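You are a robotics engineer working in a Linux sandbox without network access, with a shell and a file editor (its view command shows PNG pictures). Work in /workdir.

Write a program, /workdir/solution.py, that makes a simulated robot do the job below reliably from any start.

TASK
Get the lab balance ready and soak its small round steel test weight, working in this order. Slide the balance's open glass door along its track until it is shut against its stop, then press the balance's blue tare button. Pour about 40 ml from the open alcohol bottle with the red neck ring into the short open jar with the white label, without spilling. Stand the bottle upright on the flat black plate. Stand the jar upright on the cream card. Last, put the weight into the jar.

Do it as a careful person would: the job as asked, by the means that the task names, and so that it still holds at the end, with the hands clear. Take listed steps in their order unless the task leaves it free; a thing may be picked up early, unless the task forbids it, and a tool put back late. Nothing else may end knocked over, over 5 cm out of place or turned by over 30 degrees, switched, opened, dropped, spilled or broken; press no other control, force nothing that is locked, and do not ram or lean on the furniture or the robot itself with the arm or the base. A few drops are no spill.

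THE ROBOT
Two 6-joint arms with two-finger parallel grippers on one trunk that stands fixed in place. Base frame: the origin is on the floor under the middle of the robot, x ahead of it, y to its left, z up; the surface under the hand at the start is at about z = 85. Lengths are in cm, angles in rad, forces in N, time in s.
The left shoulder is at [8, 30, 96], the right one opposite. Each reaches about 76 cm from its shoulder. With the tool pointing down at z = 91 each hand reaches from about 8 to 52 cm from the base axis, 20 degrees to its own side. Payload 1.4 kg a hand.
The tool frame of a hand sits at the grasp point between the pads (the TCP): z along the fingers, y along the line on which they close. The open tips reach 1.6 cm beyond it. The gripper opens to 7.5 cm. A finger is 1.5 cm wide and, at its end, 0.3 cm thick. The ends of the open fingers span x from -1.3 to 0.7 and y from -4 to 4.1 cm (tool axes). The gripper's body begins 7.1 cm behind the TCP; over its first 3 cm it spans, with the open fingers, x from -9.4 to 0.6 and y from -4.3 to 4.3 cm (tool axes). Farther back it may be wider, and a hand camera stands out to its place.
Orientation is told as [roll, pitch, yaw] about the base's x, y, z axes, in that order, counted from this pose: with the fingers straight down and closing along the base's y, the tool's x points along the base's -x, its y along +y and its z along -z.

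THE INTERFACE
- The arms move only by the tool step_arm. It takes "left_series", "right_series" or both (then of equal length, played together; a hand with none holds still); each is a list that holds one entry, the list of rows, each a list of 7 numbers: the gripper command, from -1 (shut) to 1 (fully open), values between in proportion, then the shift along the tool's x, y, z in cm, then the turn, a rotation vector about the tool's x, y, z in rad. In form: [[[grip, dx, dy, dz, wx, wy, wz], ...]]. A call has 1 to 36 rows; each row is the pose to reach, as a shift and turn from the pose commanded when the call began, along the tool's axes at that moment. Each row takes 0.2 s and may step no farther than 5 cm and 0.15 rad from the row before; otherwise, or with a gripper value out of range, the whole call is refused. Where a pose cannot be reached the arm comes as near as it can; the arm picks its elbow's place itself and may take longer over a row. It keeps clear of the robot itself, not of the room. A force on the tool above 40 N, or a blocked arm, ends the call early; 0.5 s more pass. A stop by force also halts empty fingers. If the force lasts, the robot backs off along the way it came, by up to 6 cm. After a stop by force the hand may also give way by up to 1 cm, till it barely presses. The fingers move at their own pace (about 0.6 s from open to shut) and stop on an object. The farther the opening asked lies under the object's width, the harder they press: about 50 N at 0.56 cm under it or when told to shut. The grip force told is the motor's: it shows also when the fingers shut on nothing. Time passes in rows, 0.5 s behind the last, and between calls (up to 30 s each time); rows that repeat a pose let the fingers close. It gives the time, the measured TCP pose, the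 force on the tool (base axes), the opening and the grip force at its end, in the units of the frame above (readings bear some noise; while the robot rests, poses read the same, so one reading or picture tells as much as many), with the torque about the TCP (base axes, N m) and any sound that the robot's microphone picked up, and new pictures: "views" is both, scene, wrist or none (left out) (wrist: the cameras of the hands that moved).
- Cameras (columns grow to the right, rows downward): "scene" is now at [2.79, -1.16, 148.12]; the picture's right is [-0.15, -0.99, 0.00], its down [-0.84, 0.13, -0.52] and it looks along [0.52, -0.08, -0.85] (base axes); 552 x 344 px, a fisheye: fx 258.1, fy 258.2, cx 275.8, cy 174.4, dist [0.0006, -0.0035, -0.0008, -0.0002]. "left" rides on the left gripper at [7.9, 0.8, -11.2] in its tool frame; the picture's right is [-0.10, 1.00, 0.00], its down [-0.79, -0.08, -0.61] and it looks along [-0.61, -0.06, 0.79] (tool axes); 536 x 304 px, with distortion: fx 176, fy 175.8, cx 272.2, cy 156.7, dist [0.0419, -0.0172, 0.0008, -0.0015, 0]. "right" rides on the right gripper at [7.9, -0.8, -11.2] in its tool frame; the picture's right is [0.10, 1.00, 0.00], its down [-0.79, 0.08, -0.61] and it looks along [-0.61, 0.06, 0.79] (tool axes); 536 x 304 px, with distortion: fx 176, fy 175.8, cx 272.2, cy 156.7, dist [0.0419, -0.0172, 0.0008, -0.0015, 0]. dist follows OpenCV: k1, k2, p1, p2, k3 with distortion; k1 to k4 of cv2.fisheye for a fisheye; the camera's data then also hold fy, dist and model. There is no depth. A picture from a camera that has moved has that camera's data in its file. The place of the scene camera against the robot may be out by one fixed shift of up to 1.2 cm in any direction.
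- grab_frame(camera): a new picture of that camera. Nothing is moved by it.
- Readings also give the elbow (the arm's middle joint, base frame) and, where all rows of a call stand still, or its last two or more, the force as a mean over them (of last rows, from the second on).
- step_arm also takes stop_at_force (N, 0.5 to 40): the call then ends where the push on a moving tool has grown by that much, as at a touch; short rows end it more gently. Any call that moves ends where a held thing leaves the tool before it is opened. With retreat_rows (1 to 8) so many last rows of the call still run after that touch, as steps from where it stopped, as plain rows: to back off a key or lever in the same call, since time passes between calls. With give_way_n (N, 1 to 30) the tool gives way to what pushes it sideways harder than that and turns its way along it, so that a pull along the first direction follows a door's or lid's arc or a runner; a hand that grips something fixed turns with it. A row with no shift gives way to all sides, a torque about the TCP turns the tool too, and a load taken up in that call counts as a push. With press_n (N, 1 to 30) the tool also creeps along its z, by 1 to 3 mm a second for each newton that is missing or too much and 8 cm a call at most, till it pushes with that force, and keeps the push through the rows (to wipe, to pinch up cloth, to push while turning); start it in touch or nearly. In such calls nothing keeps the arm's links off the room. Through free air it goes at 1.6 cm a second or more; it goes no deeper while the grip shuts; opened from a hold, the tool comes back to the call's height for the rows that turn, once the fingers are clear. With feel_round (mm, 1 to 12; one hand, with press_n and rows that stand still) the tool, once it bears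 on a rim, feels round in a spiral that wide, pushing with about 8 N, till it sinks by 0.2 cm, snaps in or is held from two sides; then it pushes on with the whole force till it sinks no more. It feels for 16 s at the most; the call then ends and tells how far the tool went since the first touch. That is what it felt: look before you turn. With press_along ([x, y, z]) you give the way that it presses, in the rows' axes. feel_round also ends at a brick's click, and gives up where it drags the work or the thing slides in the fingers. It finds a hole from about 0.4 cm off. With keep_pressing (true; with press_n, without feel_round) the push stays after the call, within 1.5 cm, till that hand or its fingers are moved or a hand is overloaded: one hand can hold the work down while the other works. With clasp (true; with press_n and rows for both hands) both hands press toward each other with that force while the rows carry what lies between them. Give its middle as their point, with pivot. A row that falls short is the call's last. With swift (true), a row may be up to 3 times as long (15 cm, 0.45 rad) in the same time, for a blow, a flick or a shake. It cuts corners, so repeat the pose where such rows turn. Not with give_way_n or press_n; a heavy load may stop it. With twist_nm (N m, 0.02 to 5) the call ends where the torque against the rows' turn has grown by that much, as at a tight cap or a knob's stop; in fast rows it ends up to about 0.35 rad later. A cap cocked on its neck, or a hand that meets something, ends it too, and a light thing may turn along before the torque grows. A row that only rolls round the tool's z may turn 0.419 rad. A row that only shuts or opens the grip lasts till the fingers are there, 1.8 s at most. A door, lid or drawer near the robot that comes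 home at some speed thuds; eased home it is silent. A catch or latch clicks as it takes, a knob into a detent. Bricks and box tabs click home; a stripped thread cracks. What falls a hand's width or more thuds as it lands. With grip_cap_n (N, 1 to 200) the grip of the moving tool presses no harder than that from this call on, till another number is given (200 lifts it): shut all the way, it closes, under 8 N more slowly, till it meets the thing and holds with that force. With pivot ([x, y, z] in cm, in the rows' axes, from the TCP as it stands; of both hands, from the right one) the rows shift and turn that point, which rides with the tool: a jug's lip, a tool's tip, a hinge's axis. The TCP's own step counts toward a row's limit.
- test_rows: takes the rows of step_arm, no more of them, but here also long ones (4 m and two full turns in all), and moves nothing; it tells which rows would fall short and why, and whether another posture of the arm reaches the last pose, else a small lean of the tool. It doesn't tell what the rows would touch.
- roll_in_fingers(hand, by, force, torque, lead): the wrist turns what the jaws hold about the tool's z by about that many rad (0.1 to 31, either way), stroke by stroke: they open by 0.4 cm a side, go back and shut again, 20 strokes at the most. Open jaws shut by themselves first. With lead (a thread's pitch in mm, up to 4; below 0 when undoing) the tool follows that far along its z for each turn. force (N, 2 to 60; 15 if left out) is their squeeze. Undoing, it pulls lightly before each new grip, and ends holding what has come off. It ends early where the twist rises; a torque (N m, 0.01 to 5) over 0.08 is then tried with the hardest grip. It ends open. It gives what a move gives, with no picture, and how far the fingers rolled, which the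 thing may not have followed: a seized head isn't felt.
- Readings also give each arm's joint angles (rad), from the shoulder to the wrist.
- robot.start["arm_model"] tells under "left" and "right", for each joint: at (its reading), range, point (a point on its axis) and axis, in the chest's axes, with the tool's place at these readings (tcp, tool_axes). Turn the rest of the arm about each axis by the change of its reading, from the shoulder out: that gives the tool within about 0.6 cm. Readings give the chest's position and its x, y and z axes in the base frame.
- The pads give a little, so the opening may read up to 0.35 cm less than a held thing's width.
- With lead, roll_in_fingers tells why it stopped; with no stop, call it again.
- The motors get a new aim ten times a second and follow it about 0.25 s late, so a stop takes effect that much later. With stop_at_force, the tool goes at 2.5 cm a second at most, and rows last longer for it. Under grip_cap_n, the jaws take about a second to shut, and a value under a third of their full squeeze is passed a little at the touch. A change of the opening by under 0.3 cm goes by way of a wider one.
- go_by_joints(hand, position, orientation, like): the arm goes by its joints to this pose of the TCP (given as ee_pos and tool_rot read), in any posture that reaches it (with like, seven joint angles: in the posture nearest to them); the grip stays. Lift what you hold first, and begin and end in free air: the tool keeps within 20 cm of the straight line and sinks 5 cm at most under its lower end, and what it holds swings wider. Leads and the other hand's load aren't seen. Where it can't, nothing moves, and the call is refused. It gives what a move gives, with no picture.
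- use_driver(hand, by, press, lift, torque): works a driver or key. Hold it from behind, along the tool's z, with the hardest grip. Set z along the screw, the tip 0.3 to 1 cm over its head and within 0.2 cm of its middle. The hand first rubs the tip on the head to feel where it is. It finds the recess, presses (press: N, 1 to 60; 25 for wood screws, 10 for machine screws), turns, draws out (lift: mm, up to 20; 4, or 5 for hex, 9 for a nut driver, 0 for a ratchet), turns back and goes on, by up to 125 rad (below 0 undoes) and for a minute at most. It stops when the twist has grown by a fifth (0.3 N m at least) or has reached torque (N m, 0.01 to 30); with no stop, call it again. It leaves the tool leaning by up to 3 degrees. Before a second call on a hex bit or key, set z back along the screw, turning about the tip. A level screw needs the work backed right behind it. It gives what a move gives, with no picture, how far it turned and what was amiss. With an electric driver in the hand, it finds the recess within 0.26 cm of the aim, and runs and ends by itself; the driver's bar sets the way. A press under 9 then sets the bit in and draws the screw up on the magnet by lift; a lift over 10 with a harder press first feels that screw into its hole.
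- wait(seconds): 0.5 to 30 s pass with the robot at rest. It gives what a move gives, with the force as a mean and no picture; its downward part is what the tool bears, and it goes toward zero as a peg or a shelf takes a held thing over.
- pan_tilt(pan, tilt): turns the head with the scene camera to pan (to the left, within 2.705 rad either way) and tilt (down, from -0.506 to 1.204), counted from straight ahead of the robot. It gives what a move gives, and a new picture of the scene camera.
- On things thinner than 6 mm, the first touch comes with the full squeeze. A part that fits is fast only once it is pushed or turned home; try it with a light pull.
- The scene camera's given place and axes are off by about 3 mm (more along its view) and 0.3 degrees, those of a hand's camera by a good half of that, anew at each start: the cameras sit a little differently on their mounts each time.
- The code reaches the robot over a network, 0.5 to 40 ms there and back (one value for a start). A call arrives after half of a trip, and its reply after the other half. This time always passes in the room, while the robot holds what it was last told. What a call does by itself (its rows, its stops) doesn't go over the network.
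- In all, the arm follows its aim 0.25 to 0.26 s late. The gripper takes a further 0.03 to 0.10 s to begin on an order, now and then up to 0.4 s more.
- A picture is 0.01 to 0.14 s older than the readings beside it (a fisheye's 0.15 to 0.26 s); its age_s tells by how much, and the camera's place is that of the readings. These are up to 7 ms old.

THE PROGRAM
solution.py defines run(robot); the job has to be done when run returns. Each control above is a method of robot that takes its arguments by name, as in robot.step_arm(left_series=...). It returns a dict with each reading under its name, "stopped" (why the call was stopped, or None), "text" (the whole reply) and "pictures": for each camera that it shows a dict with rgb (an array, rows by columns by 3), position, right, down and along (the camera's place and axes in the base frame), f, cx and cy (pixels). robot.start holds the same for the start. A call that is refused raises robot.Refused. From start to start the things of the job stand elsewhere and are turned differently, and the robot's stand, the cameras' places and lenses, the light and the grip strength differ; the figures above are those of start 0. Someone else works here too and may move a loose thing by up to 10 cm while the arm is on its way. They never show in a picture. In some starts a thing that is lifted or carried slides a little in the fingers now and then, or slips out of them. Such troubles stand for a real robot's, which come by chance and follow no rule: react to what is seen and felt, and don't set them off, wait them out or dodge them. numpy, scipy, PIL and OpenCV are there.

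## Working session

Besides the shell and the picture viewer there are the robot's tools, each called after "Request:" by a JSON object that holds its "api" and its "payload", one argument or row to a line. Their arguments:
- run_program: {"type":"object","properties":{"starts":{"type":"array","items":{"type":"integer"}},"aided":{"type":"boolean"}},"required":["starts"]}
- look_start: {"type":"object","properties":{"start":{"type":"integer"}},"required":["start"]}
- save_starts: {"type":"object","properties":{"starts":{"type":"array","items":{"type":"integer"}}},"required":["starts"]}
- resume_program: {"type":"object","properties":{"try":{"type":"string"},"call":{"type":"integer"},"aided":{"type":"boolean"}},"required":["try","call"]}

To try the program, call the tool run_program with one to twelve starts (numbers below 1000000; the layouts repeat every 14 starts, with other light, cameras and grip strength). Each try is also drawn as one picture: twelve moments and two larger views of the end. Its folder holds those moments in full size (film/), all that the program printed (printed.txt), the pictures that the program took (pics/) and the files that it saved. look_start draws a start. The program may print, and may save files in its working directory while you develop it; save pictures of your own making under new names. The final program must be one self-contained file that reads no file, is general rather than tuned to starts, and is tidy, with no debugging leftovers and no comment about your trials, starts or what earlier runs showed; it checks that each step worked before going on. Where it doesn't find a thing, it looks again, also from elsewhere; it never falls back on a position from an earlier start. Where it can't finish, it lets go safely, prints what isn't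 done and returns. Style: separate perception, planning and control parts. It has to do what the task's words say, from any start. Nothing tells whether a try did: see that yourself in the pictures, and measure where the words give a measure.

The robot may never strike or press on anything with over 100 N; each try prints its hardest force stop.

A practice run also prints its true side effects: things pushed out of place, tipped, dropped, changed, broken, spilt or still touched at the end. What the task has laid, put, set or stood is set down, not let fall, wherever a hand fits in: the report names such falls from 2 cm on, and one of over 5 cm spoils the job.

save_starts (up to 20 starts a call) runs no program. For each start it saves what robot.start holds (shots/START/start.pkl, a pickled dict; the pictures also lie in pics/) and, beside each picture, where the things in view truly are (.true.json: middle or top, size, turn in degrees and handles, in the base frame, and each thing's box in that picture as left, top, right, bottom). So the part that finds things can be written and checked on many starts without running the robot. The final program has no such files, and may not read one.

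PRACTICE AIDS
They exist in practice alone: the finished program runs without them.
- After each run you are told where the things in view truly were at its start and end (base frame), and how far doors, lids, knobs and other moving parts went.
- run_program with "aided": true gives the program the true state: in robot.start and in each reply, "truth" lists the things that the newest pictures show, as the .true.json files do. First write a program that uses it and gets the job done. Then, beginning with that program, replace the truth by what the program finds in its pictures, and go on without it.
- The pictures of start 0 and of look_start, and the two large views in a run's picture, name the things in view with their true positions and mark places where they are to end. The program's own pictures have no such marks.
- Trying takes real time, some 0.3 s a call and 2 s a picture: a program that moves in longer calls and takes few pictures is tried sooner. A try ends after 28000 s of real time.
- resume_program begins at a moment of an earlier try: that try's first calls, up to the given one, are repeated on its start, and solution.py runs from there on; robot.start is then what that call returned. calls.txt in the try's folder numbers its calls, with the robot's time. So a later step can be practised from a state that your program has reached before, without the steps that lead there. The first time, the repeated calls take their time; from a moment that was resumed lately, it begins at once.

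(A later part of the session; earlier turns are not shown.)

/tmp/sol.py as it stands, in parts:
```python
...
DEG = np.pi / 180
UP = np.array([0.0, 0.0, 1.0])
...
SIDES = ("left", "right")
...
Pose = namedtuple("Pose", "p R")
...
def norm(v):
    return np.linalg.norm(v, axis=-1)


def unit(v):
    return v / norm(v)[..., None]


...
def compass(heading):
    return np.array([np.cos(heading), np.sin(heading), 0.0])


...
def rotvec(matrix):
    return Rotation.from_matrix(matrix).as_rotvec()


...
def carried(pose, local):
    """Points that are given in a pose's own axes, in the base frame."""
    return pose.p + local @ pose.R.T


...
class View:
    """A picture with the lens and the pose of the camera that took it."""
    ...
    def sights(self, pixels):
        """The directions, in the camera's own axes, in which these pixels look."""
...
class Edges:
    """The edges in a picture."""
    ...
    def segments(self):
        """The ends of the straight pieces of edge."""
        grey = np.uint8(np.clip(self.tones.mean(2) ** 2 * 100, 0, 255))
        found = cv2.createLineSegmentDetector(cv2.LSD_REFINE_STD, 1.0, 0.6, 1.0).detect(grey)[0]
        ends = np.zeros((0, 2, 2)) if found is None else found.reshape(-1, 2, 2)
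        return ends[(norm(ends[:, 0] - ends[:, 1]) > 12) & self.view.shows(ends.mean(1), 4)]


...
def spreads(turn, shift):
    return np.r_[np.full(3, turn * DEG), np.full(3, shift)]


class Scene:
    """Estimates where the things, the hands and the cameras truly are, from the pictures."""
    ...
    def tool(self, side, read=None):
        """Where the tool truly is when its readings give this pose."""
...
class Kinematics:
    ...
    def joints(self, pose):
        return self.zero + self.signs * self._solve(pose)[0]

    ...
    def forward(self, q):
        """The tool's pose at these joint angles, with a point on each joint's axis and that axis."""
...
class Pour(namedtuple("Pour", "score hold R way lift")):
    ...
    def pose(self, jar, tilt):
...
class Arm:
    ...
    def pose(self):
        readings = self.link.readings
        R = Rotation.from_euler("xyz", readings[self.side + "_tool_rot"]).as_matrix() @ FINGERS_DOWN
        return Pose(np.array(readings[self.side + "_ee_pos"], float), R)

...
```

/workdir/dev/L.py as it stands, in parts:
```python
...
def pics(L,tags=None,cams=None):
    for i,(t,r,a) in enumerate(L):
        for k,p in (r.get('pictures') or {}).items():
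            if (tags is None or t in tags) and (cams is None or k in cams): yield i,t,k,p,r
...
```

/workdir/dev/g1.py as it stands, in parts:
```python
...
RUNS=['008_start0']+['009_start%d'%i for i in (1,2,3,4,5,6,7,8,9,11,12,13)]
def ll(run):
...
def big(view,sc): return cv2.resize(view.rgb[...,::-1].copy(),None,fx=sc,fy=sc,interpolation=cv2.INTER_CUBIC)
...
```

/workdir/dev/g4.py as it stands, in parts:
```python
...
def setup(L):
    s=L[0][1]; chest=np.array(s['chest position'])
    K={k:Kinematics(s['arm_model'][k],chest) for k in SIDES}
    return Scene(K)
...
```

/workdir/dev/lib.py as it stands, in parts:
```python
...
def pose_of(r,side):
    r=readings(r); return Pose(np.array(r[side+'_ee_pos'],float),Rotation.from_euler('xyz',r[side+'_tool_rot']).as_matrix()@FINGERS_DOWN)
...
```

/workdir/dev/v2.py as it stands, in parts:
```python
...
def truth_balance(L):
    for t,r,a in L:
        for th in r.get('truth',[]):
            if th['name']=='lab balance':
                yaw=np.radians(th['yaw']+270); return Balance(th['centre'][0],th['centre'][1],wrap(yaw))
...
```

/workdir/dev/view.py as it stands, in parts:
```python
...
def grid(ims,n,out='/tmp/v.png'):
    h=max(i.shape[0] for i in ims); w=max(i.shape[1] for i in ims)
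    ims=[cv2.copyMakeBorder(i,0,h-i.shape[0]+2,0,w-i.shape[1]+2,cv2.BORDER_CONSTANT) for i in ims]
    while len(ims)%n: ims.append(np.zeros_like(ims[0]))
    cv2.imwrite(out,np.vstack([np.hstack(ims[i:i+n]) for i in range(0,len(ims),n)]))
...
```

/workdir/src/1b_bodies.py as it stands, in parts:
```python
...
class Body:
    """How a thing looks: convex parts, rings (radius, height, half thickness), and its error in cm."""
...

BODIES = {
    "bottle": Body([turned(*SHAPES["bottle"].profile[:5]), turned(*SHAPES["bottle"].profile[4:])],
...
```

View /tmp/v.png

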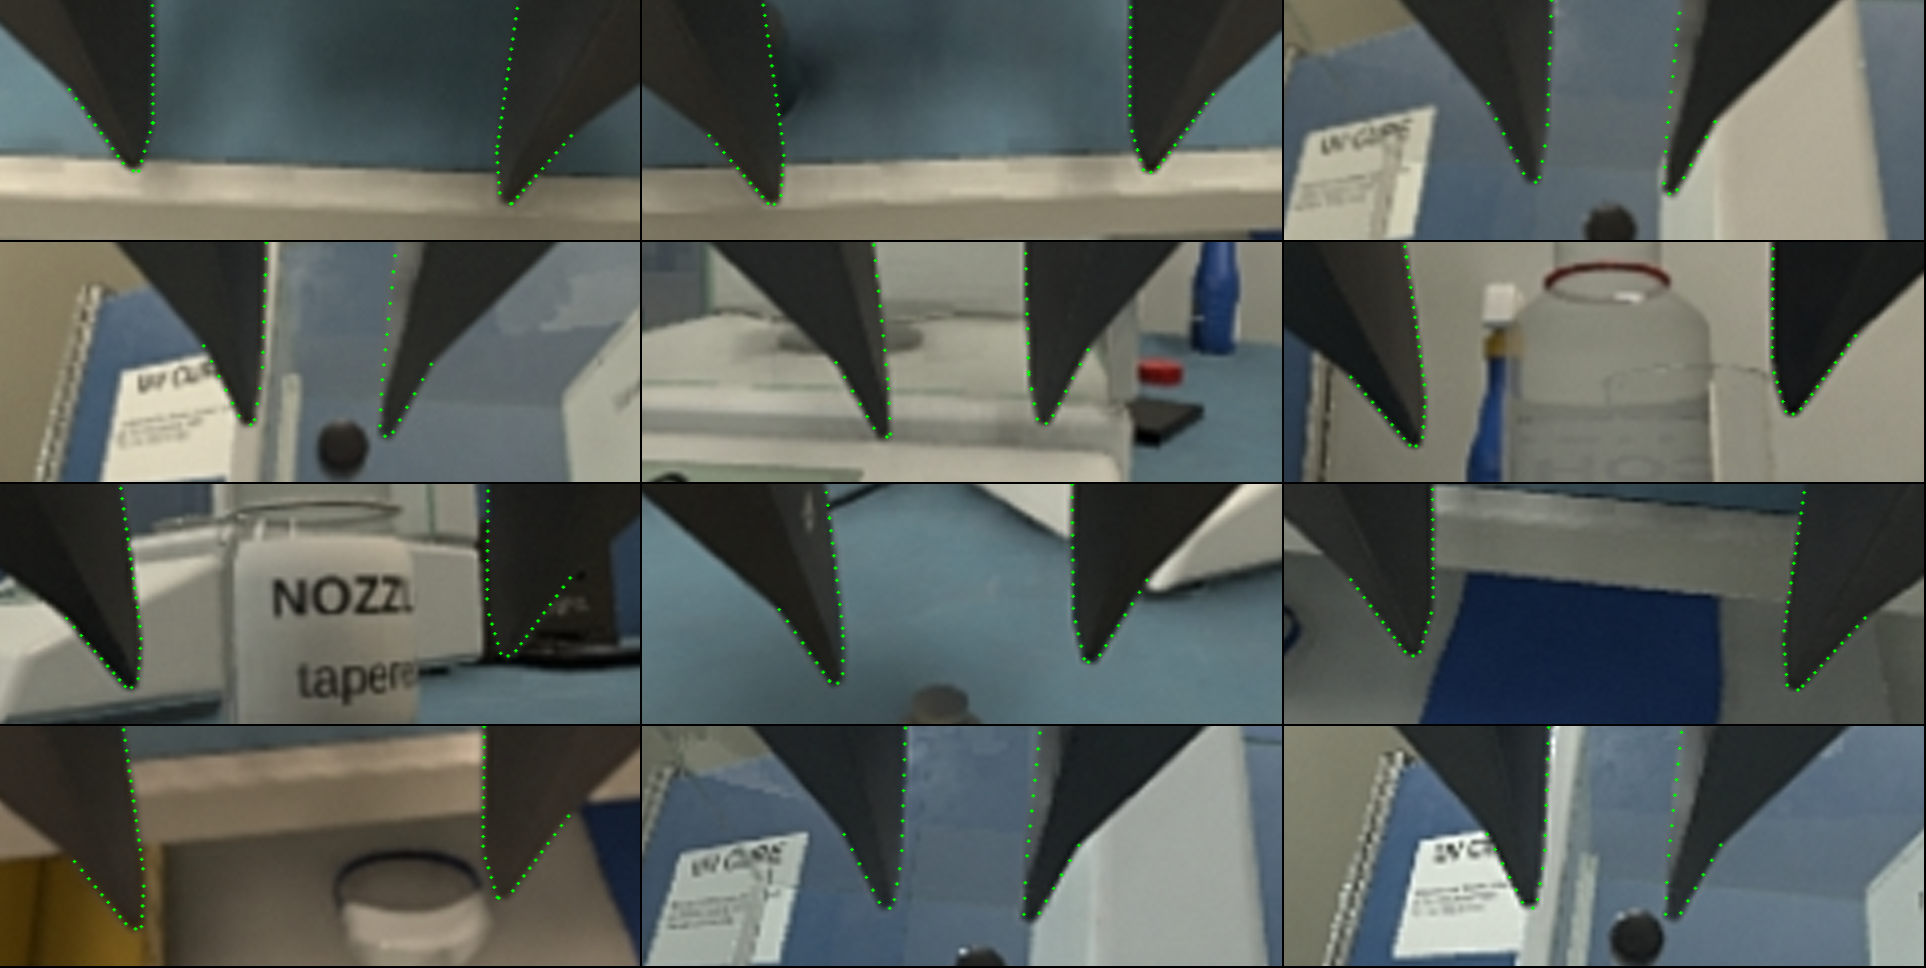

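```bash
cd /workdir; python3 - <<'E'
s=open('/workdir/src/1b_bodies.py').read()
s=s.replace('''BODIES = {''','''def fingertips_body(opening):
    corners = [(0.65, 0.02, 1.52), (0.65, 0.24, 1.52), (-0.6, 0.02, 1.52), (-0.6, 0.12, 1.52),
               (0.65, 0.07, -1.5), (0.65, 0.8, -1.5), (-3.07, 0.07, -1.5), (-3.07, 0.17, -1.5)]
    return Body([(np.array(corners) + (0, opening / 2, 0)) * (1, side, 1) for side in (-1, 1)])


BODIES = {''')
open('/workdir/src/1b_bodies.py','w').write(s)
E
cd dev; (python3 g4.py 0 button balance >/tmp/a.txt 2>&1 &); python3 g4.py 1 button balance > /tmp/b.txt; sleep 45; cat /tmp/a.txt
cat > g7.py <<'E'
from g4 import *
from scipy.optimize import minimize
cams=[c for h in(0,1) for c in pickle.load(open(f'/tmp/cams{h}.pkl','rb'))]
K=setup(ll(RUNS[0])).kinematics
G={}
for c in cams:
    if c['tag'].split()[-1] in('shut',) or c['tag'].split()[0] in('down','released','dip4','dip6','dropped','dip1') or c['tag']=='weight at': continue
    cam,giv,read=Pose(*c['cam']),Pose(*c['given']),Pose(*c['read']); k=K[c['side']]; q=k.joints(read); tool,pts,ax=k.forward(q)
    y=np.r_[rotvec(cam.R@giv.R.T),cam.p-giv.p]
    J=np.vstack([ax.T,np.cross(ax,giv.p-pts).T])
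    # undo the prior used in extraction
    P0=J@np.diag((Scene.OFFSETS*1.3)**2+Scene.DRIFT**2)@J.T+np.diag(spreads(.17,.3)**2)
    Lam=np.linalg.inv(c['C'])-np.linalg.inv(P0); eta=np.linalg.solve(c['C'],y)
    sc=spreads(1,.3); w,V=np.linalg.eigh(Lam*np.outer(sc,sc)); ok=w>0.3
    if not ok.any(): continue
    A=(V[:,ok]*np.sqrt(w[ok])).T/sc; z=(V[:,ok].T@(eta*sc))/np.sqrt(w[ok])
    load={'bottle':1.5,'jar':1.0,'weight':1.0}[c['held'][0]] if c['held'] else 0
    grav=lambda P,F,n: np.r_[(np.cross(ax,P-pts)@(-UP*F))[:n],np.zeros(6-n)]
    tau=grav(carried(tool,np.array([-3,0,-12.])),9,6)+grav(tool.p,load,6)+grav(pts[3],6,3)+grav(pts[2],10,2)
    G.setdefault((c['run'],c['side']),[]).append(dict(A=A,z=z,J=J,q=q,tau=tau,R=giv.R,tag=c['tag'],i=c['i'],y=y,load=grav(tool.p,load,6)))
pickle.dump(G,open('/tmp/G.pkl','wb'))
print({k:len(v) for k,v in G.items()})
for key in [('009_start3','left'),('009_start9','left'),('009_start13','right')]:
    print(key)
    for d in G.get(key,[])[::2]:
        B=d['A']@d['J']*DEG; e=np.linalg.solve(B.T@B+np.eye(6)/np.array([.5,.6,.6,3,3,3])**2,B.T@d['z'])
        print('%-13s'%d['tag'],'e',e,'q',np.round(d['q'],1),'tau',np.round(d['tau']))
E
python3 g7.py
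```

```text
{('008_start0', 'right'): 3, ('008_start0', 'left'): 35, ('009_start2', 'right'): 22, ('009_start2', 'left'): 14, ('009_start4', 'left'): 36, ('009_start6', 'right'): 3, ('009_start6', 'left'): 33, ('009_start8', 'right'): 3, ('009_start8', 'left'): 34, ('009_start11', 'left'): 36, ('009_start13', 'right'): 37, ('009_start1', 'right'): 28, ('009_start1', 'left'): 8, ('009_start3', 'left'): 36, ('009_start5', 'right'): 22, ('009_start5', 'left'): 14, ('009_start7', 'right'): 22, ('009_start7', 'left'): 15, ('009_start9', 'right'): 3, ('009_start9', 'left'): 33, ('009_start12', 'right'): 22, ('009_start12', 'left'): 14}
('009_start3', 'left')
knob6         e [-0.66  1.16  0.33  0.23 -1.84 -0.21] q [0.7 0.7 1.2 0.  2.5 0.3] tau [  0. 878. 462.  85. -11.   0.]
knobaway      e [-0.78  0.91 -0.29  1.34 -1.82  0.05] q [ 0.6  0.3  1.8 -0.2  2.4  0.2] tau [  0. 646. 453.  88.  -9.  -0.]
button2       e [-0.84  1.18 -1.44  2.41 -1.37  1.6 ] q [-0.   0.8  1.   0.8  1.  -0.8] tau [  0. 902. 424.  46.  14.  -0.]
bottle near   e [-0.58  0.2   0.17  2.65 -1.28  0.71] q [ 0.7  0.3  2.2 -0.5  1.6  0. ] tau [  0. 572. 396.  96.  -0.  -0.]
bottle at     e [-1.13  1.36 -1.11  2.9  -1.96  0.65] q [ 0.7  0.5  1.9 -0.4  1.6 -0. ] tau [  0. 733. 413.  96.  -0.  -0.]
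tilt0         e [-0.27  1.59 -0.32  1.02 -0.84  1.52] q [ 0.  -0.3  2.7 -0.4  1.3 -0.1] tau [  0. 268. 470. 123.   7.  -0.]
tilt35        e [-1.    1.14 -0.56  1.92 -1.91  0.9 ] q [ 0.3 -0.2  2.2  0.3  1.8 -0.4] tau [  0. 369. 494.  87. -15.   8.]
tilt60        e [-0.37  0.24 -0.18  2.41 -1.45  1.26] q [ 0.5  0.1  1.9  0.7  2.1 -0.4] tau [  0. 531. 452.  44. -37.  12.]
tilt78        e [-0.9   0.69 -0.22  1.61 -1.28  0.98] q [ 0.5  0.3  1.7  0.9  2.3 -0.4] tau [  0. 644. 415.   8. -49.  13.]
hold0         e [-0.74  0.25 -0.01  1.89 -1.3   1.13] q [ 0.5  0.4  1.6  1.   2.4 -0.4] tau [  0. 681. 404.  -4. -53.  13.]
back65        e [-0.96  1.09 -0.34  1.19 -1.34  0.54] q [ 0.5  0.2  1.8  0.7  2.2 -0.4] tau [  0. 564. 443.  35. -41.  12.]
back0         e [-0.36  2.06 -0.83  1.47 -1.29  1.35] q [ 0.  -0.3  2.7 -0.4  1.3 -0.1] tau [  0. 269. 471. 123.   7.  -0.]
left plate    e [-1.32  1.12 -0.05  2.19 -2.37  0.37] q [ 0.9  0.5  1.8 -0.4  1.6  0. ] tau [  0. 748. 421.  95.  -0.  -0.]
jar mid       e [-1.19  0.99 -0.79  2.64 -1.79  0.88] q [ 0.3 -0.1  2.5 -0.4  1.6  0. ] tau [  0. 345. 379.  85.   0.  -0.]
jar held      e [-0.84  1.35 -0.79  1.98 -1.42  0.87] q [ 0.3  0.   2.4 -0.3  1.6 -0. ] tau [  0. 458. 439. 104.   0.  -0.]
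left card     e [-1.08  1.49 -0.7   2.05 -1.61  0.76] q [ 0.6 -0.   2.5 -0.4  1.6  0. ] tau [  0. 366. 383.  85.   0.  -0.]
weight mid    e [-0.16  0.28 -0.65  2.6  -1.01  1.94] q [-0.2  0.1  2.   0.5  1.6  0. ] tau [  0. 469. 402.  43.  -0.  -0.]
above jar     e [-1.01  1.1  -0.63  2.03 -1.04  0.88] q [0.5 0.4 1.3 0.9 1.6 0. ] tau [  0. 729. 452.  50.  -0.   0.]
('009_start9', 'left')
button4       e [-1.09 -0.07 -0.45  1.43 -0.26  3.53] q [-0.   0.8  0.9  0.9  1.  -0.8] tau [  0. 894. 421.  45.  14.  -0.]
pressed       e [-0.56 -0.03  0.04  0.63 -0.27  3.95] q [-0.   0.8  0.9  0.9  1.  -0.8] tau [  0. 895. 421.  45.  14.  -0.]
bottle mid    e [-0.03 -0.27  1.96 -1.26  0.48  3.26] q [ 0.6  0.7  1.5 -0.3  1.6  0. ] tau [  0. 885. 444.  96.   0.  -0.]
bottle held   e [-0.04  0.05  0.05  1.36  0.33  3.55] q [ 0.6  0.9  1.2 -0.1  1.6 -0. ] tau [   0. 1060.  533.  128.    0.    0.]
tilt20        e [-0.65  0.08  0.16  0.23 -0.53  4.27] q [ 0.1 -0.1  2.3  0.   1.6 -0.3] tau [  0. 408. 498. 108.  -4.   5.]
tilt50        e [-0.66  0.22 -0.15  0.36 -0.36  3.88] q [ 0.3  0.1  1.9  0.5  2.  -0.4] tau [  0. 565. 473.  65. -28.  10.]
tilt72        e [-0.22 -0.34  0.66  0.66  0.09  4.56] q [ 0.4  0.4  1.6  0.8  2.3 -0.4] tau [  0. 712. 434.  24. -46.  13.]
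tilt84        e [-0.33 -0.2   0.45  0.17  0.36  4.53] q [ 0.4  0.5  1.4  1.   2.4 -0.4] tau [  0. 773. 414.   1. -53.  13.]
hold1         e [-0.32 -0.16  0.35  0.24  0.39  4.42] q [ 0.4  0.5  1.4  1.   2.4 -0.4] tau [  0. 773. 414.   1. -53.  13.]
back35        e [-0.62 -0.68  0.41  0.65 -0.54  3.79] q [ 0.2 -0.   2.1  0.3  1.8 -0.4] tau [  0. 471. 495.  89. -15.   8.]
above plate   e [-0.17  0.46  0.61 -0.48  1.03  3.76] q [ 0.6  0.7  1.5 -0.2  1.6 -0. ] tau [  0. 946. 515. 127.  -0.   0.]
jar near      e [-0.52 -0.48  0.87 -0.35 -0.21  3.83] q [ 0.2 -0.1  2.5 -0.3  1.6 -0. ] tau [  0. 348. 384.  85.   0.  -0.]
jar at        e [-0.65 -0.65  0.81  0.26 -0.04  3.95] q [ 0.2  0.2  2.3 -0.4  1.6  0. ] tau [  0. 523. 381.  85.  -0.  -0.]
above card    e [ 0.37  0.72  0.11 -0.19  3.47  6.  ] q [ 0.5  0.1  2.2 -0.3  1.6 -0. ] tau [  0. 542. 441. 103.   0.  -0.]
weight near   e [-0.58 -0.49  0.29  0.49 -0.4   3.98] q [-0.   0.3  1.7  0.6  1.6  0. ] tau [  0. 594. 413.  43.  -0.   0.]
weight held   e [-0.71 -0.12  0.31  0.04 -0.48  3.95] q [-0.   0.4  1.7  0.6  1.6 -0. ] tau [  0. 699. 442.  51.  -0.   0.]
out           e [-0.24 -0.34  0.66  0.34  0.68  4.03] q [0.5 0.4 1.4 0.9 1.6 0. ] tau [  0. 654. 420.  42.   0.  -0.]
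('009_start13', 'right')
knob6         e [-0.57  2.15 -0.74  1.54 -1.7  -0.14] q [-0.5  0.   2.1 -0.4  1.4 -0. ] tau [  0. 463. 459. 102.   2.  -0.]
knobaway      e [-0.9   1.07  0.01  1.84 -2.2  -0.4 ] q [-0.1 -0.   2.2 -0.4  1.7  0. ] tau [  0. 455. 459. 103.  -1.   0.]
button2       e [ 0.09  0.74 -0.35  2.35 -1.54 -1.02] q [0.1 0.9 1.  0.5 2.4 0.6] tau [  0. 957. 441.  63. -18.   0.]
bottle near   e [ 1.89 -0.1   0.48  3.06  5.27  2.73] q [-0.6 -0.2  2.7 -0.5  1.6  0. ] tau [  0. 276. 389.  96.   0.   0.]
bottle at     e [ 0.38  2.34 -1.11  1.99 -0.97  0.45] q [-0.6  0.1  2.4 -0.6  1.6  0. ] tau [  0. 459. 378.  95.   0.   0.]
tilt0         e [-0.72  1.41  0.06  1.08 -1.61 -0.29] q [-0.3 -0.   2.5 -0.5  1.3 -0.1] tau [  0. 441. 458. 124.   5.  -0.]
tilt35        e [-0.7   1.2   0.98  0.35 -1.85 -0.97] q [-0.   0.1  2.   0.3  1.8 -0.4] tau [  0. 539. 492.  88. -15.   8.]
tilt60        e [-0.64  0.89  0.28  0.71 -1.04 -0.98] q [ 0.1  0.4  1.6  0.7  2.1 -0.4] tau [  0. 699. 457.  46. -37.  12.]
tilt78        e [ 0.13 -0.45 -0.75  3.2   0.24 -0.05] q [ 0.2  0.6  1.3  1.   2.3 -0.5] tau [  0. 810. 425.  11. -50.  13.]
hold0         e [-0.16 -0.18 -1.96  3.54 -0.22 -0.51] q [ 0.2  0.6  1.2  1.1  2.4 -0.4] tau [  0. 837. 415.  -0. -53.  14.]
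back65        e [-0.25  0.65  0.57  0.51 -0.83 -1.12] q [ 0.1  0.4  1.5  0.8  2.2 -0.4] tau [  0. 733. 449.  37. -41.  12.]
back0         e [-0.15  1.48  0.24  0.57 -1.22 -0.45] q [-0.3 -0.   2.5 -0.5  1.3 -0.1] tau [  0. 441. 459. 124.   5.   0.]
left plate    e [ 0.23  2.4   0.57  0.23 -1.19  0.19] q [-0.2 -0.8  2.9 -0.1  2.2  0.3] tau [  0. -17. 445.  85. -10.   0.]
jar mid       e [-0.64  1.38 -0.82  2.47 -1.88 -0.66] q [-0.   0.2  2.3 -0.3  1.6 -0. ] tau [  0. 498. 384.  85.  -0.   0.]
jar held      e [-0.76  1.34 -0.41  1.92 -1.96 -0.82] q [-0.   0.3  2.1 -0.2  1.6 -0. ] tau [  0. 622. 447. 103.  -0.   0.]
left card     e [ 0.43  1.12  0.51  0.98 -1.55  0.02] q [-0.1 -0.5  2.9 -0.2  1.8  0.2] tau [  0.  82. 403.  83.  -5.   0.]
weight mid    e [-0.83  0.28  0.06  2.44 -1.7  -1.42] q [0.3 0.9 1.1 0.6 1.6 0. ] tau [  0. 927. 428.  52.  -0.   0.]
weight mid    e [-0.99  0.38  0.11  1.96 -1.91 -1.31] q [ 0.3  0.9  1.   0.6  1.6 -0. ] tau [  0. 940. 430.  53.  -0.   0.]
weight mid    e [-1.23  0.4   0.67  0.86 -2.51 -1.02] q [0.3 0.8 1.2 0.4 1.6 0. ] tau [  0. 913. 434.  62.  -0.   0.]
```

```bash
cd /workdir/dev; cat > g8.py <<'E'
import os; os.environ['OMP_NUM_THREADS']=os.environ['OPENBLAS_NUM_THREADS']='1'
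import pickle,numpy as np,sys
from scipy.optimize import minimize
from scipy.linalg import block_diag,cho_factor,cho_solve
np.set_printoptions(precision=2,suppress=True,linewidth=200)
DEG=np.pi/180
G=[v for v in pickle.load(open('/tmp/G.pkl','rb')).values() if len(v)>5]
TS=np.array([1,1000,500,100,50,10.])
def prep(g):
    own=np.concatenate([[i]*len(d['z']) for i,d in enumerate(g)]); B=np.vstack([d['A']@d['J']*DEG for d in g]); z=np.concatenate([d['z'] for d in g])
    M=np.vstack([d['A']*np.r_[[DEG]*3,1,1,1]@block_diag(d['R'],d['R']) for d in g]); q=np.array([d['q'] for d in g])
    A=np.vstack([d['A']*np.r_[[DEG]*3,1,1,1] for d in g])
    D=np.linalg.norm(q[:,None]-q[None],axis=-1)[np.ix_(own,own)]; tau=np.array([d['tau'] for d in g])[own]/TS
    return dict(own=own,B=B,z=z,M=M,D=D,tau=tau,A=A,q=q[own],same=own[:,None]==own[None])
def cov(p,P):
    B=P['B']; off,dr,comp,cs=np.exp(p[:6]),np.exp(p[6:12]),p[12:18],np.exp(p[18:24]); ell=np.exp(p[24]); nz=np.exp(p[25]); lk=np.exp(p[26:28]); 
    k=np.exp(-P['D']/ell); BT=B*P['tau']
    A=P['A']*np.repeat(np.exp(p[28:30]),3)
    C=(B*off**2)@B.T+(B*dr**2)@B.T*k+(BT*cs**2)@BT.T+(P['M']*np.repeat([.17,.15],3)**2)@P['M'].T+nz**2*np.eye(len(B))+A@A.T*k
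    return C,P['z']-BT@comp
def nll(p,Ps):
    t=0
    for P in Ps:
        C,r=cov(p,P); c=cho_factor(C); t+=.5*r@cho_solve(c,r)+np.log(np.diag(c[0])).sum()
    return t+0.02*((p-p0)**2).sum()
p0=np.r_[np.log([.6,.8,.8,2,2,2]),np.log([.2,.3,.3,.4,.4,.4]),np.zeros(6),np.log([.1]*6),0.5,0,-2,-2,-2,-2.]; p=p0.copy()
for rnd in range(3):
    for rep in range(4):
        Ps=[prep(g) for g in G]; n=0
        for g,P in zip(G,Ps):
            C,r=cov(p,P); Ci=np.linalg.inv(C); a=Ci@r; chi=[]
            for i in range(len(g)):
                s=P['own']==i; chi.append(a[s]@np.linalg.solve(Ci[np.ix_(s,s)],a[s]))
            if max(chi)>25: n+=1; del g[int(np.argmax(chi))]
    Ps=[prep(g) for g in G]
    p=minimize(nll,p,args=(Ps,),method='L-BFGS-B',options=dict(maxiter=25)).x
    print('n',sum(map(len,G)),'nll',nll(p,Ps),'\n off',np.exp(p[:6]),'\n drift',np.exp(p[6:12]),'\n comp',p[12:18],'\n compsd',np.exp(p[18:24]),'ell,nz',np.exp(p[24:26]),'cart drift',np.exp(p[28:30]),flush=True)
E
timeout 560 python3 g8.py
```

```text
n 421 nll 2692.940204431431 
 off [0.08 0.01 0.04 2.16 1.47 1.98] 
 drift [0.69 0.1  0.06 0.04 0.16 0.03] 
 comp [0.   0.4  0.12 0.25 0.19 0.2 ] 
 compsd [0.1  0.05 0.17 0.08 0.12 0.03] ell,nz [13.1   0.98] cart drift [0.39 0.6 ]
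n 413 nll 2527.8191361444547 
 off [0.08 0.01 0.04 2.24 1.51 2.01] 
 drift [0.71 0.09 0.05 0.04 0.12 0.03] 
 comp [0.   0.38 0.15 0.24 0.22 0.18] 
 compsd [0.1  0.04 0.38 0.06 0.04 0.03] ell,nz [13.77  0.9 ] cart drift [0.4  0.59]
n 410 nll 2480.647261056365 
 off [0.08 0.01 0.05 2.24 1.52 2.01] 
 drift [0.75 0.05 0.04 0.04 0.05 0.03] 
 comp [0.   0.39 0.17 0.22 0.24 0.18] 
 compsd [0.1  0.02 0.34 0.02 0.02 0.02] ell,nz [14.43  0.88] cart drift [0.39 0.61]
```

```bash
cd /workdir/dev; python3 - <<'E'
s=open('g8.py').read()
s=s.replace("+A@A.T*k\n","+A@A.T*k\n    A2=P['A'][:,3:]*np.exp(p[30:33]); C=C+A2@A2.T+(P['M'][:,3:]*np.exp(p[33])**2)@P['M'][:,3:].T+(P['T']*np.exp(p[34])**2)@P['T'].T\n")
s=s.replace("return dict(own=own,","T=np.vstack([d['A']@np.vstack([np.eye(3),np.cross(np.eye(3),d['p']).T])*DEG for d in g])\n    return dict(T=T,own=own,")
s=s.replace("-2,-2,-2,-2.]","-2,-2,-2,-2.,-.7,-.7,-.7,-2,-1.5]").replace("flush=True)","'base',np.exp(p[30:33]),'toolshift,baserot',np.exp(p[33:35]),flush=True)")
s=s.replace("r=cov(p,P); c=","r=cov(p,P); c=").replace("return C,P['z']-BT@comp","return C,P['z']-BT@comp-P['A'][:,3:]@p[35:38]").replace("-2,-1.5]","-2,-1.5,0,0,0]").replace("'base',","'mean',p[35:38],'base',")
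open('g8.py','w').write(s)
s=open('g7.py').read()
s=s.replace("dict(A=A,","dict(p=giv.p-k.base,A=A,").split("print({k")[0]
open('g7.py','w').write(s)
E
python3 g7.py; timeout 560 python3 g8.py | tail -5
```

```text
n 403 nll 2247.7127114992663 
 off [0.15 0.5  0.14 2.12 1.52 2.05] 
 drift [0.12 0.02 0.02 0.03 0.03 0.03] 
 comp [0.   0.45 0.28 0.23 0.3  0.13] 
 compsd [0.1  0.06 0.09 0.07 0.04 0.05] ell,nz [0.08 0.88] cart drift [0.02 0.09] mean [ 0.45 -0.04 -0.12] base [0.69 0.23 0.08] toolshift,baserot [0.04 0.61]
```

```bash
cd /workdir/dev; python3 - <<'E'
s=open('g7.py').read()
s=s.replace("tau=grav(carried(tool,np.array([-3,0,-12.])),9,6)+grav(tool.p,load,6)+grav(pts[3],6,3)+grav(pts[2],10,2)","tau=grav(carried(tool,np.array([-3,0,-12.])),9,6)")
open('g7.py','w').write(s)
s=open('g8.py').read()
s=s.replace("G=[v for v in pickle.load(open('/tmp/G.pkl','rb')).values() if len(v)>5]","GG={k:v for k,v in sorted(pickle.load(open('/tmp/G.pkl','rb')).items()) if len(v)>5}; G=list(GG.values())").replace("TS=np.array([1,1000,500,100,50,10.])","TS=np.ones(6)*np.array([1,500,300,100,50,10.])")
s+='''
for k,P in zip(GG,Ps):
    C,r=cov(p,P); a=np.linalg.solve(C,r)
    print(k,'shift',np.exp(p[30:33])**2*(P['A'][:,3:].T@a)+p[35:38],'rot',np.exp(p[34])**2*(P['T'].T@a),'off',np.exp(p[:6])**2*(P['B'].T@a))
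'''
open('g8.py','w').write(s)
E
python3 g7.py; timeout 560 python3 g8.py | tail -27
```

```text
 off [0.17 0.41 0.1  2.   1.55 2.05] 
 drift [0.12 0.03 0.02 0.03 0.04 0.02] 
 comp [0.   0.59 0.47 0.17 0.43 0.16] 
 compsd [0.1  0.1  0.1  0.12 0.08 0.04] ell,nz [0.17 0.92] cart drift [0.02 0.1 ] mean [ 0.49 -0.03 -0.07] base [0.66 0.23 0.07] toolshift,baserot [0.03 0.61]
n 403 nll 2246.250424395572 
 off [0.14 0.38 0.09 2.06 1.53 2.06] 
 drift [0.11 0.02 0.02 0.02 0.02 0.02] 
 comp [0.   0.56 0.44 0.17 0.47 0.15] 
 compsd [0.1  0.13 0.1  0.17 0.05 0.05] ell,nz [0.02 0.92] cart drift [0.01 0.08] mean [ 0.46 -0.04 -0.09] base [0.67 0.23 0.09] toolshift,baserot [0.03 0.61]
('008_start0', 'left') shift [ 0.82  0.24 -0.12] rot [ 0.17 -0.27  0.38] off [-0.02 -0.44 -0.02  2.42 -1.45  2.89]
('009_start1', 'left') shift [ 0.65  0.04 -0.09] rot [ 0.17 -0.76  0.38] off [-0.02  0.06  0.01  1.83 -1.14 -2.34]
('009_start1', 'right') shift [-0.46  0.14 -0.03] rot [ 0.15 -1.03  0.77] off [ 0.04  0.3  -0.06 -2.    1.89  0.46]
('009_start11', 'left') shift [ 0.7  -0.06 -0.07] rot [ 0.33 -0.39  0.67] off [-0.04 -0.18 -0.04  2.   -1.57 -0.47]
('009_start12', 'left') shift [ 0.61 -0.44 -0.11] rot [ 0.13 -0.99  0.01] off [-0.    0.11  0.    1.5   1.15  0.17]
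('009_start12', 'right') shift [-0.7  -0.13 -0.16] rot [ 0.02 -1.31 -0.17] off [-0.01  0.47  0.   -1.63 -1.15 -2.03]
('009_start13', 'right') shift [ 1.05 -0.29 -0.17] rot [ 0.2  -1.04 -0.12] off [-0.01  0.29 -0.01  2.67 -1.3  -0.56]
('009_start2', 'left') shift [-0.42 -0.15 -0.06] rot [ 0.11 -0.61  0.4 ] off [-0.02 -0.31 -0.02 -0.65 -0.66 -0.64]
('009_start2', 'right') shift [-0.54 -0.09 -0.08] rot [-0.07 -0.63  0.27] off [ 0.01 -0.04 -0.01 -1.94  0.41 -0.04]
('009_start3', 'left') shift [ 0.91  0.24 -0.04] rot [ 0.38 -0.76  0.45] off [-0.02  0.21  0.03  2.21 -1.67  1.6 ]
('009_start4', 'left') shift [ 0.77  0.17 -0.17] rot [ 0.29 -1.19  0.84] off [-0.04  0.51  0.05  1.15 -1.92  3.9 ]
('009_start5', 'left') shift [ 1.41  0.13 -0.11] rot [ 0.14 -0.79  0.23] off [-0.01  0.03 -0.02  3.68 -0.27  2.19]
('009_start5', 'right') shift [ 0.74  0.02 -0.08] rot [ 0.07 -0.9   0.89] off [ 0.05  0.22  0.04  1.53  1.82 -2.25]
('009_start6', 'left') shift [ 1.13 -0.39 -0.05] rot [ 0.12 -0.45 -0.82] off [0.04 0.07 0.01 2.33 3.84 2.58]
('009_start7', 'left') shift [ 0.71 -0.19 -0.06] rot [ 0.11 -0.39  0.34] off [-0.02 -0.36 -0.02  2.43  0.73  1.25]
('009_start7', 'right') shift [ 1.36  0.   -0.17] rot [-0.2  -0.35  0.82] off [ 0.04 -0.1   0.04  2.73  1.48 -0.97]
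('009_start8', 'left') shift [-0.33 -0.12 -0.01] rot [ 0.05 -0.92 -0.03] off [ 0.    0.02  0.04 -1.12  0.44 -0.72]
('009_start9', 'left') shift [ 0.17  0.24 -0.09] rot [-0.06 -1.68  0.27] off [-0.01  0.93  0.01  0.21 -0.05  4.37]
```

```bash
cd /workdir/dev; cat > g9.py <<'E'
import os; os.environ['OMP_NUM_THREADS']=os.environ['OPENBLAS_NUM_THREADS']='1'
from g4 import *
from scipy.optimize import minimize
from scipy.linalg import block_diag,cho_factor,cho_solve
L0=ll(RUNS[0]); K=setup(L0).kinematics
GG={k:v for k,v in sorted(pickle.load(open('/tmp/G.pkl','rb')).items()) if len(v)>2}
TS=np.array([1,500,300,100,50,10.])
def prep(g,side):
    k=K[side]; tool,pts,ax=k.forward(k.joints(pose_of(L0[0][1],side))); J0=np.vstack([np.zeros((3,6)),np.cross(ax,tool.p-pts).T])
    tau0=np.cross(ax,carried(tool,np.array([-3,0,-12.]))-pts)@(-UP*9)/TS
    own=np.concatenate([[i]*len(d['z']) for i,d in enumerate(g)]); B=np.vstack([d['A']@d['J']*DEG for d in g]); z=np.concatenate([d['z'] for d in g])
    B0=np.vstack([d['A']@J0*DEG for d in g])
    M=np.vstack([d['A']*np.r_[[DEG]*3,1,1,1]@block_diag(d['R'],d['R']) for d in g]); q=np.array([d['q'] for d in g])
    A=np.vstack([d['A']*np.r_[[DEG]*3,1,1,1] for d in g])
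    D=np.linalg.norm(q[:,None]-q[None],axis=-1)[np.ix_(own,own)]; tau=np.array([d['tau'] for d in g])[own]/TS
    T=np.vstack([d['A']@np.vstack([np.eye(3),np.cross(np.eye(3),d['p']).T])*DEG for d in g])
    return dict(own=own,B=B-B0,BT=B*tau-B0*tau0,z=z,M=M,D=D,A=A,T=T)
def cov(p,P):
    B=P['B']; off,comp=np.exp(p[:6]),p[6:12]; cs,ell,nz=np.exp(p[12:15]); k=np.exp(-P['D']/ell); BT=P['BT']
    A=P['A']*np.repeat(np.exp(p[15:17]),3); A2=P['A'][:,3:]*np.exp(p[17]); T=P['T']*np.exp(p[18])
    C=(B*off**2)@B.T+cs**2*np.outer(BT@comp,BT@comp)+(P['M']*np.repeat([.17,.15],3)**2)@P['M'].T+nz**2*np.eye(len(B))+A@A.T*k+A2@A2.T+T@T.T
    return C,P['z']-BT@comp-P['A'][:,3:]@p[19:22]-B@p[22:28]
def nll(p,Ps):
    t=0
    for P in Ps:
        C,r=cov(p,P); c=cho_factor(C); t+=.5*r@cho_solve(c,r)+np.log(np.diag(c[0])).sum()
    return t+0.02*((p-p0)**2).sum()+5*(p[25:28]**2).sum()
p0=np.r_[np.log([.3,.4,.3,2,2,2]),np.ones(6)*.3,np.log([.2,.5,1,.1,.1,.2,.3]),np.zeros(9)]; p=p0.copy()
for rnd in range(3):
    for rep in range(4):
        for k,g in GG.items():
            P=prep(g,k[1]); C,r=cov(p,P); Ci=np.linalg.inv(C); a=Ci@r
            chi=[a[s]@np.linalg.solve(Ci[np.ix_(s,s)],a[s]) for s in (P['own']==i for i in range(len(g)))]
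            if max(chi)>25 and len(g)>1: d=g.pop(int(np.argmax(chi))); print(k[0][9:],d['tag'],int(max(chi)),end='; ')
    Ps=[prep(g,k[1]) for k,g in GG.items()]
    p=minimize(nll,p,args=(Ps,),method='L-BFGS-B',options=dict(maxiter=40)).x
print('\nn',sum(map(len,GG.values())),'nll',nll(p,Ps),'\n off',np.exp(p[:6]),'\n comp',p[6:12],'\n cs,ell,nz,driftrot,driftshift,baseshift,baserot',np.exp(p[12:19]),'mean',p[19:])
E
timeout 570 python3 g9.py
```

```text
0 tilt78 51; 0 knobaway 149; 1 button4 34; 1 knobaway 196; 11 above card 514; 12 jar near 328; 12 tilt72 108; 13 bottle near 363; 2 button2 63; 2 knobaway 142; 3 above plate 1111; 4 above card 452; 5 out 139; 5 tilt84 42; 6 tilt35 219; 7 pressed 90; 7 tilt0 73; 8 above plate 185; 9 above card 187; 9 knobaway 44; 0 tilt0 48; 1 tilt84 101; 11 tilt0 155; 12 tilt60 59; 13 hold0 111; 2 knob3 58; 3 bottle held 93; 5 jar near 54; 5 knob6 41; 6 above card 70; 7 above jar 86; 7 tilt20 59; 9 back65 43; 0 above jar 46; 11 jar mid 67; 13 tilt78 106; 2 knob6 53; 5 knob3 59; 6 jar mid 52; 7 button2 74; 7 tilt84 32; 9 bottle mid 27; 0 out 55; 11 left plate 66; 13 knob3 94; 2 tilt72 44; 6 bottle held 34; 7 knob3 28; 0 bottle held 38; 13 bottle mid 72; 2 above plate 28; 6 tilt0 25; 7 knob6 39; 13 hold1 48; 13 tilt35 38; 13 back65 31; 13 tilt50 29; 9 button4 25; 13 weight mid 25; 
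n 414 nll 2371.485541512894 
 off [0.38 0.26 0.08 2.03 1.42 2.33] 
 comp [0.3  0.5  0.46 0.16 0.48 0.16] 
 cs,ell,nz,driftrot,driftshift,baseshift,baserot [0.18 0.15 0.9  0.08 0.11 0.17 0.55] mean [-0.21 -0.17 -0.41  0.02  0.26 -0.08  0.18 -0.01  0.03]
```

```bash
cd /workdir/dev; cat > g10.py <<'E'
from g4 import *
cams={(c['run'],c['i']):c for h in(0,1) for c in pickle.load(open(f'/tmp/cams{h}.pkl','rb'))}
ims=[]
for s,tg in ((3,'above plate'),(11,'above card'),(13,'bottle near'),(12,'jar near'),(1,'knobaway'),(6,'tilt35'),(11,'tilt0'),(13,'hold0'),(2,'knob3')):
    run='009_start%d'%s; L=ll(run); b=truth_balance(L)
    i,t,k,p,r=next(pics(L,[tg],SIDES)); c=cams[run,i]; v=View(p); E=Edges(v); ends=E.segments(); cam=Pose(*c['cam'])
    print(s,tg,rotvec(cam.R@v.pose.R.T)/DEG,cam.p-v.pose.p,{k:tuple(map(float,x)) for k,x in c['Q'].items() if x[1]>0})
    rays=v.sights(ends)@cam.R.T; n=unit(np.cross(rays[:,0],rays[:,1])); D=np.array([UP]+[compass(b.yaw+a*DEG) for a in(0,90,-30,60)])
    im=big(v,1.2)
    for e,a in zip(ends,np.abs(n@D.T)):
        cv2.line(im,tuple((e[0]*1.2).astype(int)),tuple((e[1]*1.2).astype(int)),[(0,255,0),(255,0,255),(255,255,0),(0,255,255),(0,128,255)][a.argmin()] if a.min()<.8*DEG else (0,0,255),1)
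    ims.append(np.ascontiguousarray(im[::-1,::-1]))
grid(ims,3)
E
python3 g10.py
```

```text
3 above plate [ 2.3  -3.17 -0.13] [-0.23  0.19 -1.94] {'plate': (0.41, 0.58)}
11 above card [0.81 2.7  3.28] [-1.05  0.73  0.12] {'card': (0.48, 0.66), 'plate': (0.53, 0.55), 'bottle': (0.23, 1.0), 'button': (0.51, 1.0), 'balance': (0.44, 0.55)}
13 bottle near [ 2.11  2.62 -4.42] [-0.42  1.52 -0.6 ] {'plate': (0.46, 0.57), 'card': (0.45, 0.6), 'bottle': (0.18, 1.0), 'jar': (0.4, 0.5), 'button': (0.28, 1.0), 'balance': (0.45, 0.52)}
12 jar near [ 1.45 -0.19  1.27] [-0.06 -0.22  1.16] {'jar': (0.44, 1.0), 'weight': (0.21, 1.0), 'card': (0.37, 1.0), 'bottle': (0.44, 1.0), 'plate': (0.47, 0.72), 'button': (0.38, 0.28), 'balance': (0.22, 0.25)}
1 knobaway [ 0.36 -1.79 -1.49] [ 1.24 -1.2   0.99] {'button': (0.79, 0.33), 'balance': (0.26, 0.63)}
6 tilt35 [1.57 2.67 3.87] [-1.08  0.68 -0.81] {'jar': (0.41, 0.39), 'card': (0.2, 0.91), 'plate': (0.31, 0.68), 'button': (0.69, 0.66), 'balance': (0.5, 0.44)}
11 tilt0 [ 0.02  2.2  -1.13] [-1.26 -0.47 -0.24] {'jar': (0.62, 0.42), 'weight': (0.66, 0.69), 'card': (0.52, 1.0), 'balance': (0.34, 0.24)}
13 hold0 [-0.19  2.07  0.  ] [ 0.13 -0.1   1.5 ] {'card': (0.82, 0.68), 'balance': (0.72, 0.41)}
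2 knob3 [ 0.09 -1.52 -0.35] [ 0.95  0.1  -0.73] {'button': (0.83, 0.78), 'balance': (0.6, 0.62)}
```

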